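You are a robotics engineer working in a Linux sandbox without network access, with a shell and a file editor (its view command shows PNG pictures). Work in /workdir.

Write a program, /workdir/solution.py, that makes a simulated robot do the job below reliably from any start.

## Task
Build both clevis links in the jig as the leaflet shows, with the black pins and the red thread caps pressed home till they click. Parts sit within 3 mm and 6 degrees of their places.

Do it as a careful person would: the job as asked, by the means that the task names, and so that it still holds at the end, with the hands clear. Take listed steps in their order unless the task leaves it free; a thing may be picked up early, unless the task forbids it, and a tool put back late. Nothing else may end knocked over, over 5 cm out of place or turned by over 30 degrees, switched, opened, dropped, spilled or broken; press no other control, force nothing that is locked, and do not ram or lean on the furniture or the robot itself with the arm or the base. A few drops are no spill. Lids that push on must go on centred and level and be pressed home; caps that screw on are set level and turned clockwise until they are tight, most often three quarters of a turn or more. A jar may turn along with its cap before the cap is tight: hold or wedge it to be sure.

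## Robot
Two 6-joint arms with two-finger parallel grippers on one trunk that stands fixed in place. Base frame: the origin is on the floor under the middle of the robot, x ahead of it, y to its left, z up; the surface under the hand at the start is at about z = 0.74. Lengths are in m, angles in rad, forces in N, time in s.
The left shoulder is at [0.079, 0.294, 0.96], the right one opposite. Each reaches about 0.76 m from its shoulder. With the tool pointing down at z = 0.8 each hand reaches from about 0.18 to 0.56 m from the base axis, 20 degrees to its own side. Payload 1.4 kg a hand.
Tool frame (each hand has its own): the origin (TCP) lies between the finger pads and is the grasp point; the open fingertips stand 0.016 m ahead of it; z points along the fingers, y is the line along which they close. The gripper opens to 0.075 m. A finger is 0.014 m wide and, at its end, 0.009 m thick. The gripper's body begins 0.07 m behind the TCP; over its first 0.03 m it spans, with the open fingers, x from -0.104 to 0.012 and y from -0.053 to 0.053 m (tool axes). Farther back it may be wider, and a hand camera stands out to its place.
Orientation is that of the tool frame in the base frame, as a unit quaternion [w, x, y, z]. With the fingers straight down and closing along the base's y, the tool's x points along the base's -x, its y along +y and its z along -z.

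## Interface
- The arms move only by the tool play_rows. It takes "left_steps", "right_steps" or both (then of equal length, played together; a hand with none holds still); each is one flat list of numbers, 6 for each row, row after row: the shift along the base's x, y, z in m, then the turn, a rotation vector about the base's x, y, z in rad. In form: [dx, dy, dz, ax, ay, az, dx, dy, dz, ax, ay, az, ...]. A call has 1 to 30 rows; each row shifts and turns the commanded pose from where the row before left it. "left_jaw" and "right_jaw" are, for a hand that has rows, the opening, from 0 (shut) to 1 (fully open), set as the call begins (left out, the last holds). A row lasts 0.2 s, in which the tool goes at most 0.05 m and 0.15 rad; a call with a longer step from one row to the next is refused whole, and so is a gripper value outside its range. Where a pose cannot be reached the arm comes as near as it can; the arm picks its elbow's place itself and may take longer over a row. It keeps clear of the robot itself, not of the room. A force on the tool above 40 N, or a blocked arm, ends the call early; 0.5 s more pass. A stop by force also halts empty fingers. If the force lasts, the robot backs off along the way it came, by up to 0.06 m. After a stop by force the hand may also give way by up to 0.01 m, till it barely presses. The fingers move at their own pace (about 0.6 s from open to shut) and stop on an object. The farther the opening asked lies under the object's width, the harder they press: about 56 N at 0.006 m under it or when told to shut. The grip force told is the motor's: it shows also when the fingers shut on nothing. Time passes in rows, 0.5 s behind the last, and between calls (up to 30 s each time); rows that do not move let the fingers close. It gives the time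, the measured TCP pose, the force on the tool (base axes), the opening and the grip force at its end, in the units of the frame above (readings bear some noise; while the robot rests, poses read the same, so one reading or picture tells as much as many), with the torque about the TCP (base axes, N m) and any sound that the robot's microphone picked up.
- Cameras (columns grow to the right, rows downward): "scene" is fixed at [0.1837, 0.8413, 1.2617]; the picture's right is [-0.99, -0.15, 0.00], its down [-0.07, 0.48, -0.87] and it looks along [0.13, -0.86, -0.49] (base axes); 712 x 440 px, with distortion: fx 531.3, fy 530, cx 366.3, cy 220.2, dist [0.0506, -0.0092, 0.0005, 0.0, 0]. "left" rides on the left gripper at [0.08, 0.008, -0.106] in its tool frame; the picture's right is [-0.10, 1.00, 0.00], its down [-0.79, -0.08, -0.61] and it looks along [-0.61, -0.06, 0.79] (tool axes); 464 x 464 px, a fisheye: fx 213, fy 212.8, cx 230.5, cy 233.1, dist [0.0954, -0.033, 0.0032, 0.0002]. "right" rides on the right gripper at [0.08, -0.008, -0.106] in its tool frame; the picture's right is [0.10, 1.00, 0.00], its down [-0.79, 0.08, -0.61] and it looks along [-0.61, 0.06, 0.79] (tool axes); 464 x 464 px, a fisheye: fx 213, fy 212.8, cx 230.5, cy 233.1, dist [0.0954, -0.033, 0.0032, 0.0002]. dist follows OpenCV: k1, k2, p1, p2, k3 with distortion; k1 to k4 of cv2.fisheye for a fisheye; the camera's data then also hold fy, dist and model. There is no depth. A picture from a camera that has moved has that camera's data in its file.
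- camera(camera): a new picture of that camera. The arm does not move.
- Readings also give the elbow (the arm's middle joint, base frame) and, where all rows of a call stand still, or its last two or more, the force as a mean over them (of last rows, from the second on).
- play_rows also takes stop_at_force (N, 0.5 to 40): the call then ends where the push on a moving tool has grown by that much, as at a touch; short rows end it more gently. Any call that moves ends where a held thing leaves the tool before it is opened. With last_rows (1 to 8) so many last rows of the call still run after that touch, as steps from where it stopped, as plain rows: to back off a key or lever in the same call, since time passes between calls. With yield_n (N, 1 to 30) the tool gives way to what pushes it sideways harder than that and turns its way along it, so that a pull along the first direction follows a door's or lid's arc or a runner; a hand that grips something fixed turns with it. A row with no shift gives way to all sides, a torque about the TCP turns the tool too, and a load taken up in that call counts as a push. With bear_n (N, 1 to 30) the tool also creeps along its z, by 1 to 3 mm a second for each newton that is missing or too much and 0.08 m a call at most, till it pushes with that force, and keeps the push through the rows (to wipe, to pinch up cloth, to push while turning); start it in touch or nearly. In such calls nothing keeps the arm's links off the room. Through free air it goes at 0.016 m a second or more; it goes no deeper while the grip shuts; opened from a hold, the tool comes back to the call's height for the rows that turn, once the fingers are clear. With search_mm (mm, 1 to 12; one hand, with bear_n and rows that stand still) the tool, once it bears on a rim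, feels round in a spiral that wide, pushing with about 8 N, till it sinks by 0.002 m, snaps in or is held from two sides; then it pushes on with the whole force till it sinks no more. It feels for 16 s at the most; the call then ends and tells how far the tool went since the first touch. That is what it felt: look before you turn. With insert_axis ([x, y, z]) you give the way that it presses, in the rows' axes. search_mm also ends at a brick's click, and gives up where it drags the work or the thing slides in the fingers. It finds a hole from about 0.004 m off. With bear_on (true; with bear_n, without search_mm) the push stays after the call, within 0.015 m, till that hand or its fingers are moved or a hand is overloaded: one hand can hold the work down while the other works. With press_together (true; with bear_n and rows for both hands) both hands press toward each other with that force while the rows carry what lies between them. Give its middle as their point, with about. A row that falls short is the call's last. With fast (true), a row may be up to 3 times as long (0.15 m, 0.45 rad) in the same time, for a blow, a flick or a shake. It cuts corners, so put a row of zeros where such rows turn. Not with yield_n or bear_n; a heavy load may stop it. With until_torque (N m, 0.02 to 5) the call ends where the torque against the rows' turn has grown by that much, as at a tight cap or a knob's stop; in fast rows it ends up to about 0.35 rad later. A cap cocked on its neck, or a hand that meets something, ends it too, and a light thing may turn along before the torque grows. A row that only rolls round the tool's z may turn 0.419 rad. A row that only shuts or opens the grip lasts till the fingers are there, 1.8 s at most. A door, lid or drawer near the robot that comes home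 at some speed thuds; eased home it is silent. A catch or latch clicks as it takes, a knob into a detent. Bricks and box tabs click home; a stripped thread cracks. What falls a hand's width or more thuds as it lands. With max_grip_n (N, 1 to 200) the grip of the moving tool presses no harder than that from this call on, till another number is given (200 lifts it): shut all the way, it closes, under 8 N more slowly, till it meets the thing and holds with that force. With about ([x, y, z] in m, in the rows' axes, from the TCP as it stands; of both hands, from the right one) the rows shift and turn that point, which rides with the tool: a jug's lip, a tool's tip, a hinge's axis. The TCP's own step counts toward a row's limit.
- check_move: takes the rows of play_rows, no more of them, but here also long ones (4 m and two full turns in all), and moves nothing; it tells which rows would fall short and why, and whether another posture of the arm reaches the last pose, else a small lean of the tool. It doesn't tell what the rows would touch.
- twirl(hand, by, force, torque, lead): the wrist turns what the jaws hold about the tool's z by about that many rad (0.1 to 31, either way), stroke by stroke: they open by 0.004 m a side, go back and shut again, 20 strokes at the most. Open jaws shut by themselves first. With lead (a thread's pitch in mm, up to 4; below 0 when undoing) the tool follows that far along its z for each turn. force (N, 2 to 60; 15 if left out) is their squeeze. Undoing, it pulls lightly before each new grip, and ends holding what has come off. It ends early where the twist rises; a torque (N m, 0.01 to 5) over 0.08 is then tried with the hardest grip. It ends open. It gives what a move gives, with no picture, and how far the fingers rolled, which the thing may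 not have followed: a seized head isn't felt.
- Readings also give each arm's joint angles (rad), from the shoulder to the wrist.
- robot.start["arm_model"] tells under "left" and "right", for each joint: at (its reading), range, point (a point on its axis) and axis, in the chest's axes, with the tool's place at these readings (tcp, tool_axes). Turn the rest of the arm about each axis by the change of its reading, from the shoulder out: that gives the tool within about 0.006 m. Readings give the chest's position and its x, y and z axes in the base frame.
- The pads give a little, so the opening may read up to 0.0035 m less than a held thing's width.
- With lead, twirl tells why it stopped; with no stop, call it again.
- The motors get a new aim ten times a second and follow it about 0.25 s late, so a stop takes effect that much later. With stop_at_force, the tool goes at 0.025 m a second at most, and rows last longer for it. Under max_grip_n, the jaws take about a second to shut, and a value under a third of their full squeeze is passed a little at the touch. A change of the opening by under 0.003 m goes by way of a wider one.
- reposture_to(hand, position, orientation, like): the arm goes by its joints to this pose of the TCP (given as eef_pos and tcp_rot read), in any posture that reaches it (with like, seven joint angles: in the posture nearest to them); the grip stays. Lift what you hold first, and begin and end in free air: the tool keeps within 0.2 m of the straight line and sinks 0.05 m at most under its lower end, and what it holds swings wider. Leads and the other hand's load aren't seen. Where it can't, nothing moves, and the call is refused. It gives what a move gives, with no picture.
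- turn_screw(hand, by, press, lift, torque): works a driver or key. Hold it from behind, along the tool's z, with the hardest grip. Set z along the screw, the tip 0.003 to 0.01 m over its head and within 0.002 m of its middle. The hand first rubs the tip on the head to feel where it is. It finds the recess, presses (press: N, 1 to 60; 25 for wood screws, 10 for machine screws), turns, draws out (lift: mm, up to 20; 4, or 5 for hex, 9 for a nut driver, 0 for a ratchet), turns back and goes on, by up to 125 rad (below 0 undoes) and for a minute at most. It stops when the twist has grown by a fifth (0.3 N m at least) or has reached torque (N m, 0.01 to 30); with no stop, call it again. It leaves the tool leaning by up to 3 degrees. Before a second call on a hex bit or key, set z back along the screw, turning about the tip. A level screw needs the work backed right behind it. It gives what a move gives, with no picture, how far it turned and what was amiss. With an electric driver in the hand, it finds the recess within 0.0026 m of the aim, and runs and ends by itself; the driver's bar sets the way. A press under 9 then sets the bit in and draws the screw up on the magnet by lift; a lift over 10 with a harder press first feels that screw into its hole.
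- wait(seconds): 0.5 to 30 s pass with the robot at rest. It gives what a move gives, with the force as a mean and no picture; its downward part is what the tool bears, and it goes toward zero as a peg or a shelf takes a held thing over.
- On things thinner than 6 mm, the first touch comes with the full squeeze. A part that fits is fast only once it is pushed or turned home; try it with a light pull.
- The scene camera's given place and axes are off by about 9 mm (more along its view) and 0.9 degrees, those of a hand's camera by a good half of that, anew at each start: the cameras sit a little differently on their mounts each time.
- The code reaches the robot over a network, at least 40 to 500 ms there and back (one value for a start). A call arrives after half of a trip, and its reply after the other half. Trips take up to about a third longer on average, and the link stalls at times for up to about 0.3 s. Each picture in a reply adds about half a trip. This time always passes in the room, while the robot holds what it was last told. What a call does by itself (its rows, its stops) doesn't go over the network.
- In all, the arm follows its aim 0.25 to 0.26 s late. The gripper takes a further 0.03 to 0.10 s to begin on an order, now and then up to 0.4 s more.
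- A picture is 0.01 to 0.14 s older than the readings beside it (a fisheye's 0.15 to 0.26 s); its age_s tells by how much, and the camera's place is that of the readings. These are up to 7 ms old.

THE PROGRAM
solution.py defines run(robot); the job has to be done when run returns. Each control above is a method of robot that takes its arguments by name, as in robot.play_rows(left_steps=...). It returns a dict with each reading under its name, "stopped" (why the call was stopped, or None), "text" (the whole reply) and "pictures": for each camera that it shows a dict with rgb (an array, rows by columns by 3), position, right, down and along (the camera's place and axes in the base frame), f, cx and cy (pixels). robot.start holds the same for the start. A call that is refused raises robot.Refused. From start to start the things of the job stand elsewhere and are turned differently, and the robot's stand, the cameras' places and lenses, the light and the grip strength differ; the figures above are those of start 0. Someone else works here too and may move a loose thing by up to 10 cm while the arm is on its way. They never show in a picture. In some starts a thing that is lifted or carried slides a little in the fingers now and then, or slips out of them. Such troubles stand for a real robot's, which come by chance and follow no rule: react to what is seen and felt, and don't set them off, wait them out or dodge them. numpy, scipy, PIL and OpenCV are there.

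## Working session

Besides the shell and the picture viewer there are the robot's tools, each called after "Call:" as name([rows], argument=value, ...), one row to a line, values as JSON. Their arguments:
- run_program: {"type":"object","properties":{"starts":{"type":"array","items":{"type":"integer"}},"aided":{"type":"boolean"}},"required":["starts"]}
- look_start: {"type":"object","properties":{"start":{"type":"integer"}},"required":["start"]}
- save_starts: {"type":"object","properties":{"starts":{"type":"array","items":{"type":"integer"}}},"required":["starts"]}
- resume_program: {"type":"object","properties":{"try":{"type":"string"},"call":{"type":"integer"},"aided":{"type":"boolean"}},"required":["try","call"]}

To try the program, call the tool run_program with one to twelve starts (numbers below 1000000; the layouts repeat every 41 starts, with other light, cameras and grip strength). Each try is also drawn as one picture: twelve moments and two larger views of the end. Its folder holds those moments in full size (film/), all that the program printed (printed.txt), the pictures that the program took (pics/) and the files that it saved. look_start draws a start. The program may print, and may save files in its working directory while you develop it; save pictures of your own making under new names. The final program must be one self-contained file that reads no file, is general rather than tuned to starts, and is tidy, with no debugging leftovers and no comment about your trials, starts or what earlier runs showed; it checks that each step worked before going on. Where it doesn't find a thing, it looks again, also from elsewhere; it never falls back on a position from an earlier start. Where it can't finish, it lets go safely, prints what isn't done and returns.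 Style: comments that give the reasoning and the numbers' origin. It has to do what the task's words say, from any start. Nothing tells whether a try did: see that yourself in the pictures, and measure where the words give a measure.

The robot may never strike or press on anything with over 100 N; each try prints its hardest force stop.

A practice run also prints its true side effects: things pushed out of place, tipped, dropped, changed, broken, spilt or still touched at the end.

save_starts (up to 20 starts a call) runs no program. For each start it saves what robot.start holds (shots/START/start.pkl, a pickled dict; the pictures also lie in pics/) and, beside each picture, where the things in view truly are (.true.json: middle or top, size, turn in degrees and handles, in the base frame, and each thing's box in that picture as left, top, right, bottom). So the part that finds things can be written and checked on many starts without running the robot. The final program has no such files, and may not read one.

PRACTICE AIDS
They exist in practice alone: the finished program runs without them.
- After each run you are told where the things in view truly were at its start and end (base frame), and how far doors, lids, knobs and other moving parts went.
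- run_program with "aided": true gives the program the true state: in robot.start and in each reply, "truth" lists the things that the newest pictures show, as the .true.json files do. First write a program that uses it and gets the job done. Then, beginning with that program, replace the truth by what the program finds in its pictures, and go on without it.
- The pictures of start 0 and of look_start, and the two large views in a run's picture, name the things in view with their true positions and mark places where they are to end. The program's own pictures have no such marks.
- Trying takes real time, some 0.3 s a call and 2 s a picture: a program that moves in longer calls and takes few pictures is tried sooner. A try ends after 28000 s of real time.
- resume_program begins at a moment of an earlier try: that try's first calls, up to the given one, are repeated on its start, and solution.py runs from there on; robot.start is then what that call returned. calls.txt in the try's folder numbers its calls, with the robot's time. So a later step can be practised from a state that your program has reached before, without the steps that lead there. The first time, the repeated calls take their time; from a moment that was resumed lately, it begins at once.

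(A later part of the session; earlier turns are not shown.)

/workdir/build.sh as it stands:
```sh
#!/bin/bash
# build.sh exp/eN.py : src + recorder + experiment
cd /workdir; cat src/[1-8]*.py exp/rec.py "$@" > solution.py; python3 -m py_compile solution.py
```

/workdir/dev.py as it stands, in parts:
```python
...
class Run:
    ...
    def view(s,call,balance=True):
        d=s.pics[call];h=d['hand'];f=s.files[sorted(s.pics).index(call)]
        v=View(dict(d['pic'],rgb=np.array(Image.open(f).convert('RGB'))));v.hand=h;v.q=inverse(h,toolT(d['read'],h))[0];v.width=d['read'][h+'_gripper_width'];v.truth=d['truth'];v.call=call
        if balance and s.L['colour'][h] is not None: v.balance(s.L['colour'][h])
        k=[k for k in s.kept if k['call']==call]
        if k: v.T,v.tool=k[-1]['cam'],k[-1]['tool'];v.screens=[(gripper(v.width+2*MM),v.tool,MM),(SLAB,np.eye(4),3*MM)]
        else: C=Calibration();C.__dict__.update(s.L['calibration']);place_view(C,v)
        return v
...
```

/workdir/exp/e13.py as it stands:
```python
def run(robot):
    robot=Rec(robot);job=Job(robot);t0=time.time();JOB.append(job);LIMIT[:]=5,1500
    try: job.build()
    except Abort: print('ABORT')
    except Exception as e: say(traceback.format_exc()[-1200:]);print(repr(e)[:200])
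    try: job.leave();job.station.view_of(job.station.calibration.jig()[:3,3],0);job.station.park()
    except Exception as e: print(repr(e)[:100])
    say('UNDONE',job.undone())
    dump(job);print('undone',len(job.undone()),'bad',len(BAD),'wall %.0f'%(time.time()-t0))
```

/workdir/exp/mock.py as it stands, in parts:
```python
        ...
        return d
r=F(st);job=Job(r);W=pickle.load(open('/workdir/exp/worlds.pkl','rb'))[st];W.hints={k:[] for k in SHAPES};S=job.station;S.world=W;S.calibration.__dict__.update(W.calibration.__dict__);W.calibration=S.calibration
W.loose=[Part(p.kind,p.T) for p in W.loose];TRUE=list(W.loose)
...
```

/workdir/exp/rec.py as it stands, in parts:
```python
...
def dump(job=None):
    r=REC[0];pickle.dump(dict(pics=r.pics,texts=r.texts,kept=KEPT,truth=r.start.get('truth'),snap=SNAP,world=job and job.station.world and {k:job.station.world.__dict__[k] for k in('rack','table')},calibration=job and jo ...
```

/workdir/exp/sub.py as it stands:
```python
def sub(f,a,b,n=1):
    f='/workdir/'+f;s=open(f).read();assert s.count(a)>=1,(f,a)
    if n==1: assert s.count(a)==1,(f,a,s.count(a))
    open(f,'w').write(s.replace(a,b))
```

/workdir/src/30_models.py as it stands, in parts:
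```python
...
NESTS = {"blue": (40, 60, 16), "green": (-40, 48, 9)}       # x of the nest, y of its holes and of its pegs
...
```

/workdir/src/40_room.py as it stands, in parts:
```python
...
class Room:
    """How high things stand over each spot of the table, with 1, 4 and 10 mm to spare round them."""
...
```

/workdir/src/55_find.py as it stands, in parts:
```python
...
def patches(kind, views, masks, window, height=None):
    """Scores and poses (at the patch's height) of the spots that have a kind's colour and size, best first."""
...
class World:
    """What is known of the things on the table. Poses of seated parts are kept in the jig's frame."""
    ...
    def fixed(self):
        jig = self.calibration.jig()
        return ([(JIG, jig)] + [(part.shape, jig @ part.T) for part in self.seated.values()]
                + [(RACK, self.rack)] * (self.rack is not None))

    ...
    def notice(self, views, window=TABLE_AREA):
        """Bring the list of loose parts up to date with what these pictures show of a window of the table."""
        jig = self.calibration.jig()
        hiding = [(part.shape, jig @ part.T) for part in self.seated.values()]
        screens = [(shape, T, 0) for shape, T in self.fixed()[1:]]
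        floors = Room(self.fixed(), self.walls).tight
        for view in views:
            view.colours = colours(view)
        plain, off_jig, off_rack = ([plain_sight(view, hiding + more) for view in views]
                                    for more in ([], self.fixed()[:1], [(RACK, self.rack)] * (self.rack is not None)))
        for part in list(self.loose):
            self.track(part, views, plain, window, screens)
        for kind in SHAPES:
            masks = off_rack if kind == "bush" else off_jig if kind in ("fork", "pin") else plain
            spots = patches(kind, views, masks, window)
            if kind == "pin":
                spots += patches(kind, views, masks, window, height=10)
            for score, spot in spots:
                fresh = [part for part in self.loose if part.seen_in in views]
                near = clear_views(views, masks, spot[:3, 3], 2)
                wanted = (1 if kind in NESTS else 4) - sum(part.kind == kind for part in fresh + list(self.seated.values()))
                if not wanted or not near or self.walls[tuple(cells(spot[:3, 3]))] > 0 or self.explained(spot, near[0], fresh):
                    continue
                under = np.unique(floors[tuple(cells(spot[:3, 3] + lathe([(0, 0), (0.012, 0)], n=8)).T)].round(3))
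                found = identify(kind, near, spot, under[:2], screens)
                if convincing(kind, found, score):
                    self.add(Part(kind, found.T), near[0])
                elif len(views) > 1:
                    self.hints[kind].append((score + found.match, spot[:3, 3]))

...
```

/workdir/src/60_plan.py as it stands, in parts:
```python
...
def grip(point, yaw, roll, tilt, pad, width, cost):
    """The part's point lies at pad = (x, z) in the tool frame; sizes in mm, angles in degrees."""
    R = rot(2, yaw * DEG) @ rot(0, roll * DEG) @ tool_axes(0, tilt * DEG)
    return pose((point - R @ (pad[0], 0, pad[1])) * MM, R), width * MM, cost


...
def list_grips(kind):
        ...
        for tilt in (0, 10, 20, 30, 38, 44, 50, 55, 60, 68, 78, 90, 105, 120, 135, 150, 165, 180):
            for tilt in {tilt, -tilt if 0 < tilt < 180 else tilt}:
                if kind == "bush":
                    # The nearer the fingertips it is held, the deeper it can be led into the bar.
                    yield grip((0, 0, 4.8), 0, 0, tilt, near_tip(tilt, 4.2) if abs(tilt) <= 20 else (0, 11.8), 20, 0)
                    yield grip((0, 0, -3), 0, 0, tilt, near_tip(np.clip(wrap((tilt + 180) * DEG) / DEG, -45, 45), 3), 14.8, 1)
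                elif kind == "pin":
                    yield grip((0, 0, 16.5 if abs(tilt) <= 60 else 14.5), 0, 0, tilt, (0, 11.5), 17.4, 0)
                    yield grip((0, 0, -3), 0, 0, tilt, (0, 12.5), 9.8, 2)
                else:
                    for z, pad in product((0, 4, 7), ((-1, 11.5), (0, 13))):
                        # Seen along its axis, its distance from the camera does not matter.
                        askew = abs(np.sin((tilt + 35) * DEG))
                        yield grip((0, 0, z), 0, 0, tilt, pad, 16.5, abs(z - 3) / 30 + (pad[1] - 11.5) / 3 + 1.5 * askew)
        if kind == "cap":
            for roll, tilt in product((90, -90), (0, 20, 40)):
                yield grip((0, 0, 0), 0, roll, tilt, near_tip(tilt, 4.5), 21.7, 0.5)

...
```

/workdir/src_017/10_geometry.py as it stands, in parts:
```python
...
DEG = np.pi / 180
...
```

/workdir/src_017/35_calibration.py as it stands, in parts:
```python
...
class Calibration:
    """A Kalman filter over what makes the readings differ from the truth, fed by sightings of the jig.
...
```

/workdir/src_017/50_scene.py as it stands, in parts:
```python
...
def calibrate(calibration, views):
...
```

View /workdir/v/a.png

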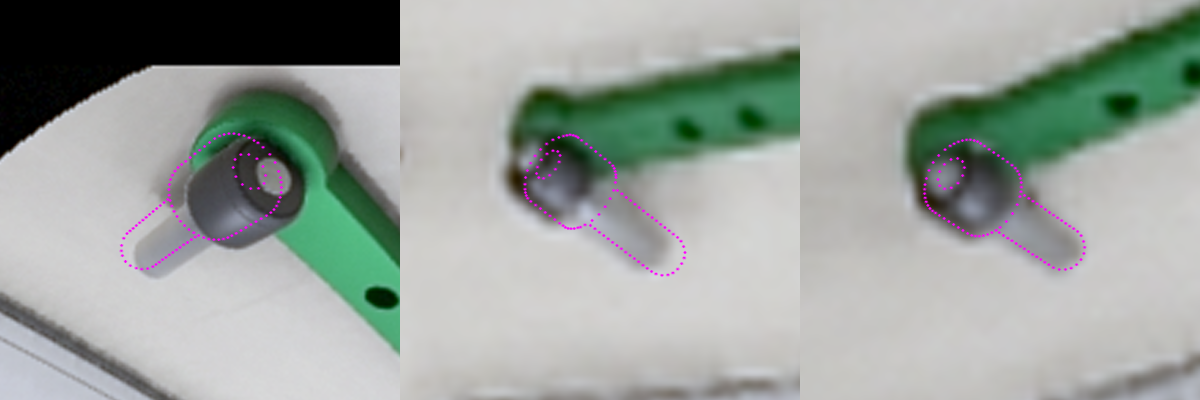

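```bash
cd /workdir; export OMP_NUM_THREADS=1; cat > /tmp/e.py <<'E'
exec(open('/workdir/exp/sub.py').read())
sub('src/60_plan.py','''                    yield grip((0, 0, -3), 0, 0, tilt, (0, 12.5), 9.8, 2)
''','''                    for z in (-3, -13):
                        yield grip((0, 0, z), 0, 0, tilt, (0, 12.5), 9.8, 2)
''')
sub('src/55_find.py','''        floors = Room(self.fixed(), self.walls).tight
''','')
sub('src/55_find.py','''            if kind == "pin":
                spots += patches(kind, views, masks, window, height=10)
''','''            if kind == "pin":
                spots += patches(kind, views, masks, window, height=10)
            # What topples or drops may come to lie on the jig, the rack or a bar.
            bars = [(part.shape, part.T) for part in self.loose if part.kind in NESTS and kind not in NESTS]
            floors = Room(self.fixed() + bars, self.walls).tight if spots else None
''')
E
python3 /tmp/e.py; cat > exp/t40.py <<'E'
# rebuild the world from a run's survey pictures and compare with the truth; saves worlds for the planner
exec(open('/workdir/dev.py').read())
np.set_printoptions(precision=0)
for st in sys.argv[2:]:
    R=Run(int(sys.argv[1]),int(st));first=R.L['snap'][0]['call'];V=[R.view(c) for c in sorted(R.pics) if c<=first]
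    C=Calibration();ok=calibrate(C,V);W=World(C,V);W.notice(V)
    print(st,ok,len(W.loose),[(p.kind,p.T[:3,3]*1000,int(np.arccos(p.T[2,2])/DEG)) for p in W.loose if p.kind=='pin' and p.T[2,2]<.9])
    for p in W.loose: p.seen_in=None;p.shape=None
    pickle.dump(W,open(f'/workdir/exp/world_{st}.pkl','wb'))
E
python3 exp/t40.py 17 20 16 12; sed -i "s|W=pickle.load(open('/workdir/exp/worlds.pkl','rb'))\[st\]|W=pickle.load(open(f'/workdir/exp/world_{st}.pkl','rb')) if os.path.exists(f'/workdir/exp/world_{st}.pkl') else pickle.load(open('/workdir/exp/worlds.pkl','rb'))[st]|" exp/mock.py;  python3 exp/mock.py 16 0.0 v | grep -E "pin|undone" | cut -c1-150 & python3 exp/mock.py 20 0.0 v | cut -c1-150 | grep -E "pin|undone|'green', 0"; wait
```

```text
20 True 18 [('pin', array([639., -44., 757.]), 84)]
16 True 17 []
12 True 18 [('pin', array([ 508., -353.,  749.]), 91)]
MOVE ('pin', 'blue', 1) right cost 5.9 w17 [ 0.64 -0.04  0.76] 3/0/41 via [0.52 0.05 0.76]
MOVE ('green', 'green', 0) right cost 4.0 w25 [0.63 0.01 0.74] 65/-7/37 direct
MOVE ('pin', 'blue', 1) left cost 0.1 w17 [0.55 0.12 0.76] -130/0/-10 direct
MOVE ('pin', 'green', -1) left cost 0.1 w17 [0.52 0.05 0.76] -140/0/-10 direct
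MOVE ('pin', 'blue', -1) right cost 0.3 w17 [ 0.31 -0.2   0.76] 50/0/0 direct
MOVE ('pin', 'green', 1) right cost 0.0 w17 [ 0.39 -0.18  0.76] -90/0/0 direct
20 undone [] sim 908 cpu 27 {'MOVE': 20, 'lookout': 20, 'first': 20, 'hover': 40, 'settle': 53, 'width': 20, 'held': 67, 'jig': 59, 'line_up': 27, 'ad
MOVE ('pin', 'blue', -1) left cost 0.0 w17 [0.45 0.   0.76] -140/0/0 direct
MOVE ('pin', 'green', 1) right cost 0.3 w17 [ 0.46 -0.06  0.76] -30/0/0 direct
MOVE ('pin', 'blue', 1) right cost 0.0 w17 [ 0.51 -0.36  0.76] -50/0/0 direct
NO MOVE pin [('pin', 'green', -1)] []
NO MOVE pin [('pin', 'green', -1)] []
NO MOVE pin [('pin', 'green', -1)] []
16 undone [('pin', 'green', -1), ('cap', 'green', -1)] sim 1044 cpu 46 {'MOVE': 18, 'lookout': 18, 'first': 18, 'hover': 36, 'settle': 47, 'width': 18
```

```bash
cd /workdir; sed -i 's/LIMIT\[:\]=5,1500/LIMIT[:]=6,1600/' exp/e13.py; ./build.sh exp/e13.py
```

```text
(no output)
```

Call:
run_program(starts=[0,3,4,7,8,11,14,16,19,20,27,38], aided=true)

```text
start 0: the simulator could not run this start; take another

start 3: the simulator could not run this start; take another

start 4: the simulator could not run this start; take another

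start 7: the simulator could not run this start; take another

start 8: the simulator could not run this start; take another

start 11: the simulator could not run this start; take another

start 14: the simulator could not run this start; take another

start 16: the simulator could not run this start; take another

start 19: the program ran to its end; ended at 1677 s after 788 calls; force stops 0; side effects: none; picture: runs/018_start19/film.png
truly, at the start (base frame, m): blue link bar middle [0.563, -0.073, 0.745], turned -3.0 degrees; bronze bush middle [0.332, -0.235, 0.745], turned -154.0 degrees; steel clevis fork middle [0.366, 0.26, 0.752], turned 106.0 degrees; bronze bush middle [0.389, -0.29, 0.745], turned 104.0 degrees; steel clevis fork middle [0.511, 0.15, 0.752], turned 108.0 degrees; green link bar middle [0.612, 0.162, 0.745], turned -101.0 degrees; bronze bush middle [0.526, 0.01, 0.745], turned 106.0 degrees; steel clevis fork middle [0.493, 0.259, 0.752], turned 85.0 degrees; bronze bush middle [0.31, -0.169, 0.745], turned 16.0 degrees; steel clevis fork middle [0.544, 0.268, 0.752], turned 101.0 degrees; black lock pin middle [0.493, -0.166, 0.761], turned -22.0 degrees; red thread cap middle [0.555, -0.236, 0.754], turned -113.0 degrees; black lock pin middle [0.634, 0.05, 0.761], turned -117.0 degrees; red thread cap middle [0.539, -0.273, 0.754], turned -113.0 degrees; black lock pin middle [0.671, -0.035, 0.761], turned -147.0 degrees; red thread cap middle [0.523, -0.31, 0.754], turned -113.0 degrees
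truly, at the end (base frame, m): blue link bar middle [0.435, 0.0, 0.763], turned 90.0 degrees; steel clevis fork middle [0.435, 0.083, 0.764], turned 89.0 degrees; steel clevis fork middle [0.355, 0.071, 0.764], turned 90.0 degrees; green link bar middle [0.355, 0.0, 0.763], turned -90.0 degrees; bronze bush middle [0.435, -0.059, 0.764], turned 108.0 degrees; steel clevis fork middle [0.435, -0.082, 0.764], turned -90.0 degrees; steel clevis fork middle [0.355, -0.071, 0.764], turned -107.0 degrees; black lock pin middle [0.355, -0.048, 0.768], turned -106.0 degrees; red thread cap middle [0.5, -0.196, 0.748], turned -126.0 degrees; black lock pin middle [0.435, 0.06, 0.768], turned 131.0 degrees; red thread cap middle [0.479, -0.239, 0.748], turned -116.0 degrees; black lock pin middle [0.435, -0.06, 0.768], turned 128.0 degrees; red thread cap middle [0.469, -0.279, 0.748], turned -120.0 degrees; black lock pin middle [0.355, 0.048, 0.768], turned 150.0 degrees; red thread cap middle [0.515, -0.338, 0.754], turned -142.0 degrees; wooden pin board middle [0.546, -0.29, 0.755], turned -120.0 degrees
ABORT
undone 4 bad 4 wall 4358

start 20: the simulator could not run this start; take another

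start 27: the simulator could not run this start; take another

start 38: the simulator could not run this start; take another
```

```bash
cd /workdir; ls -d runs/018*; ls runs/018*/ | head -30; df -h /workdir | tail -1; du -sh runs; free -m; ./lb 18 19
```

```text
runs/018_start0
runs/018_start11
runs/018_start14
runs/018_start16
runs/018_start19
runs/018_start20
runs/018_start27
runs/018_start3
runs/018_start38
runs/018_start4
runs/018_start7
runs/018_start8
runs/018_start0/:
pics
printed.txt
solution.py

runs/018_start11/:
log.txt
pics
printed.txt
solution.py

runs/018_start14/:
pics
printed.txt
solution.py

runs/018_start16/:
log.txt
pics
printed.txt
solution.py

runs/018_start19/:
calls.txt
film
film.png
log.pkl
log.txt
pics
printed.txt
/dev/vda        252G  3.5G   78G   5% /
1.7G	runs
               total        used        free      shared  buff/cache   available
Mem:            3987         349        3645          13         216        3637
Swap:              0           0           0
 384 823 MOVE pin green 1 right cost 1.4 w17 [ 0.66 -0.05 0.76] 30/0/44 direct
 395 847 TROUBLE the fingers did not get the pin
 400 857 MOVE pin blue 1 left cost 1.5 w17 [0.63 0.04 0.76] -10/-1/38 direct
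 441 948 MOVE pin blue -1 left cost 1.7 w17 [0.67 0.01 0.76] -20/0/50 direct
 blocked 12 search 1
 550 1175 TROUBLE the pin does not go in
 560 1196 MOVE pin green 1 left cost 2.0 w17 [0.67 0.01 0.76] -20/0/55 direct
 660 1409 MOVE cap blue -1 right cost 2.1 w16 [ 0.49 -0.35 0.76] -25/0/12 direct
 blocked 1 search 1
 672 1434 TROUBLE : stopped in row 7 right hand: the held thing left the tool; the commanded pose is now the measured one
 677 1441 MOVE cap blue -1 right cost 2.2 w16 [ 0.47 -0.25 0.75] -30/0/0 direct
 blocked 10 search 1
 774 1643 TROUBLE the cap does not go in
```

```bash
cd /workdir; for s in 0 3 4 7 8 11 14 16 20 27 38; do echo $s $(ls runs/018_start$s/pics | wc -l) $(stat -c %y runs/018_start$s/printed.txt | cut -c12-19) $(cat runs/018_start$s/printed.txt | head -c 300) $(tail -n1 runs/018_start$s/log.txt 2>/dev/null | cut -c1-80) $(ls -t --time-style=full-iso -l runs/018_start$s/pics | sed -n 2p | cut -c40-75); done; ls -l --time-style=full-iso runs/018_start19/pics | sed -n '2p;8p;20p;100p;$p'
```

```text
0 34 13:09:20 -01 00:00:00.000000000 +0000 000_lef
3 34 13:08:51 30 43 lookout -45/0/30 parallax 41 steep 34 -01 00:00:00.000000000 +0000 000_lef
4 36 13:08:19 32 71 first [ 1.65 1.21 -0.05 0.11 -0.72 0.26] True -01 00:00:00.000000000 +0000 000_lef
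7 34 13:08:49 -01 00:00:00.000000000 +0000 000_lef
8 34 13:09:18 30 45 lookout -90/0/20 parallax 39 steep 36 -01 00:00:00.000000000 +0000 000_lef
11 34 13:08:49 30 40 MOVE ('blue', 'blue', 0) left cost 0.3 w18 [0.35 0.16 0.74] -38/-2/0 d -01 00:00:00.000000000 +0000 000_lef
14 34 13:09:20 -01 00:00:00.000000000 +0000 000_lef
16 34 13:08:18 30 47 lookout -75/0/30 parallax 39 steep 34 -01 00:00:00.000000000 +0000 000_lef
20 34 13:08:51 30 38 MOVE ('blue', 'blue', 0) left cost 0.3 w18 [0.45 0.4 0.74] 19/1/0 dire -01 00:00:00.000000000 +0000 000_lef
27 38 13:08:19 35 74 hover [ 0.02 -0.17 0.65 0.05 0.37 -0.01] m0.97 s0.89 l570 -01 00:00:00.000000000 +0000 000_lef
38 34 13:09:20 30 41 MOVE ('blue', 'blue', 0) left cost 0.7 w18 [0.43 0.1 0.74] -12/-3/1 di -01 00:00:00.000000000 +0000 000_lef
-rw-r--r-- 1 agent agent    272 1970-01-01 00:00:00.000000000 +0000 000_left.json
-rw-r--r-- 1 agent agent    274 1970-01-01 00:00:00.000000000 +0000 003_right.json
-rw-r--r-- 1 agent agent    272 1970-01-01 00:00:00.000000000 +0000 018_right.json
-rw-r--r-- 1 agent agent    272 1970-01-01 00:00:00.000000000 +0000 165_right.json
-rw-r--r-- 1 agent agent 254995 1970-01-01 00:00:00.000000000 +0000 846_right.png
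```

```bash
cd /workdir; export OMP_NUM_THREADS=1; python3 exp/t34.py 18 19 | cut -c1-90; grep -E "lookout|hover" runs/018_start19/log.txt | awk '/lookout/{l=$4" p"$6" s"$8;n=0;next}{n++; if(n==2)print $1,l,$0}' | sed 's/\[ */[/' | awk '{print $1,$2,$3,$4,$8,$9,$10,$(NF-2)}' | paste - - ; ./lg 18 19 384 396 " (jig|carry) "; ./lg 18 19 441 500 " (jig|carry|settle|held|base|line_up) "
```

```text
19 86 bush l ray/up/side [ 2.4  0.5 -0.3] xyz [-0.3 -0.9 -2.3] 
19 120 bush r ray/up/side [ 2.   0.3 -0.2] xyz [ 0.5 -0.7 -1.8] 
19 146 bush r ray/up/side [ 0.9  0.8 -0.1] xyz [-0.1 -0.  -1.2] 
19 175 bush r ray/up/side [ 2.8  0.6 -0.1] xyz [ 0.3 -0.5 -2.8] 
19 356 pin r ray/up/side [1.1 0.  0.5] xyz [ 0.8 -0.2 -0.9] 
19 400 pin l ray/up/side [-1.8 -0.3 -0.5] xyz [0.5 1.6 1. ] BB
19 560 pin l ray/up/side [-0.5 -0.3  0.1] xyz [0.3 0.4 0.3] B
19 609 pin r ray/up/side [-1.3 -0.3 -0.5] xyz [-0.6 -0.5  1.2] 
19 677 cap r ray/up/side [ 2.3  0.7 -0.4] xyz [ 0.2  0.9 -2.3] BBBBBBBBBB
36 0/0/30 p37 s34 [0.49 -2.09 -0.11 m0.83	66 -45/0/30 p39 s34 [0.47 0.2 -1.02 m0.88
91 -170/0/0 p33 s27 [0.72 0.3 -1.23 m0.82	126 75/0/-10 p44 s17 [-1.2 -0.78 -3. m0.87
151 90/0/-10 p44 s17 [-0.96 -0.54 -1.52 m0.89	180 -80/0/-10 p34 s17 [1.1 1.19 -2.67 m0.87
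212 -60/0/10 p40 s27 [1.37 -1.05 -0.56 m0.73	250 -75/0/0 p36 s7 [0.04 -0.05 -1.18 m0.76
282 105/0/0 p43 s7 [1.63 0.12 -1.93 m0.78	321 90/0/20 p43 s13 [0.94 1.5 -1.23 m0.81
361 -15/0/10 p41 s37 [0.23 -1.71 -3.05 m1.00	389 30/0/50 p38 s49 [-2.52 1.24 -1.5 m0.94
406 -15/0/50 p37 s49 [0.33 -0.01 -1.61 m0.91	446 -20/0/50 p34 s43 [1.92 1. -1.73 m0.94
565 -20/0/55 p34 s48 [1.66 0. -1.93 m0.93	615 0/0/40 p40 s41 [-0.38 -1.07 -0.41 m0.98
665 -25/0/12 p44 s27 [-1.06 -0.23 -2.92 m1.00	682 -30/0/0 p44 s27 [-0.7 1.11 -3.47 m1.00
 384  823 HOME ('pin', 'green', -1)
 384  823 MOVE ('pin', 'green', 1) right cost 1.4 w17 [ 0.66 -0.05 0.76] 30/0/44 direct
 384  823 lookout 30/0/50 parallax 38 steep 49
 386  828 first [ 2.23 -0.78 0. 0.2 0.42 -0. ] True
 389  833 hover [-0.37 0.02 0.22 0.04 0.44 -0. ] m0.92 s0.78 l158
 389  833 hover [-2.52 1.24 -1.5 -0.1 0.27 0.01] m0.94 s0.74 l165
 392  841 settle [-1.59 -0.8 -2.19]
 394  846 settle [ 0.34 0.77 -0.09]
 395  847 width 0.10 17.40 [-0.44 0. 0.53 -0. -0.52 -0. ]
 395  847 TROUBLE the fingers did not get the pin
 441  948 HOME ('pin', 'blue', 1)
 441  948 MOVE ('pin', 'blue', -1) left cost 1.7 w17 [0.67 0.01 0.76] -20/0/50 direct
 441  948 lookout -20/0/50 parallax 34 steep 43
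 443  953 first [-1.02 -2.34 -0. 0.09 0.3 0. ] True
 446  958 hover [ 0.4 -0.18 -0.51 0.08 0.21 -0. ] m0.97 s0.71 l121
 446  958 hover [ 1.92 1. -1.73 0.14 0.24 0. ] m0.94 s0.69 l157
 454  977 width 16.50 17.40 [-0.94 0. -0.17 0. 0.14 0. ]
 467 1005 advance [ 0. 0. 23.7] [-0.44 0.51 27.95] []
 467 1005 BLOCKED [-0.44 0.51 27.95] [ 0.9 -0.4 -0.18] -1.00
 468 1006 advance [-0.44 0.51 33.7 ] [-1.92 -0.83 32.23] []
 473 1017 advance [ 0. 0. 23.7] [ 1.13 0.96 30.87] []
 473 1017 BLOCKED [ 1.13 0.96 30.87] [ 0.9 -0.4 -0.18] -0.50
 474 1018 advance [ 1.13 0.96 33.7 ] [ 0.66 0.66 33.67] []
 483 1038 advance [ 0. 0. 23.7] [ 1.78 -0.53 30.4 ] []
 483 1038 BLOCKED [ 1.78 -0.53 30.4 ] [ 0.9 -0.39 -0.18] -0.50
 484 1039 advance [ 1.78 -0.53 33.7 ] [ 1.48 -0.63 32.64] []
 489 1049 advance [-0.28 -0.64 23.7 ] [ 0.57 1.28 28.85] []
 489 1049 BLOCKED [ 0.57 1.28 28.85] [ 0.9 -0.4 -0.17] 0.00
 490 1051 advance [ 0.57 1.28 33.7 ] [ 1.81 2.29 36.48] []
 499 1070 advance [ 0.28 0.64 23.7 ] [ 1.81 0.55 30.44] []
 499 1070 BLOCKED [ 1.81 0.55 30.44] [ 0.9 -0.4 -0.17] 0.00
 500 1072 advance [ 1.81 0.55 33.7 ] [ 2.38 0.04 34.78] []
```

```bash
cd /workdir; wc -l src/*.py exp/rec.py; cat build.sh
```

```text
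   154 src/10_geometry.py
   278 src/20_vision.py
   100 src/30_models.py
    88 src/35_calibration.py
    68 src/40_room.py
   179 src/45_arm.py
   122 src/50_scene.py
   276 src/55_find.py
   264 src/60_plan.py
   135 src/65_look.py
   167 src/70_skills.py
   259 src/75_fit.py
   119 src/80_job.py
    32 exp/rec.py
  2241 total
#!/bin/bash
# build.sh exp/eN.py : src + recorder + experiment
cd /workdir; cat src/[1-8]*.py exp/rec.py "$@" > solution.py; python3 -m py_compile solution.py
```

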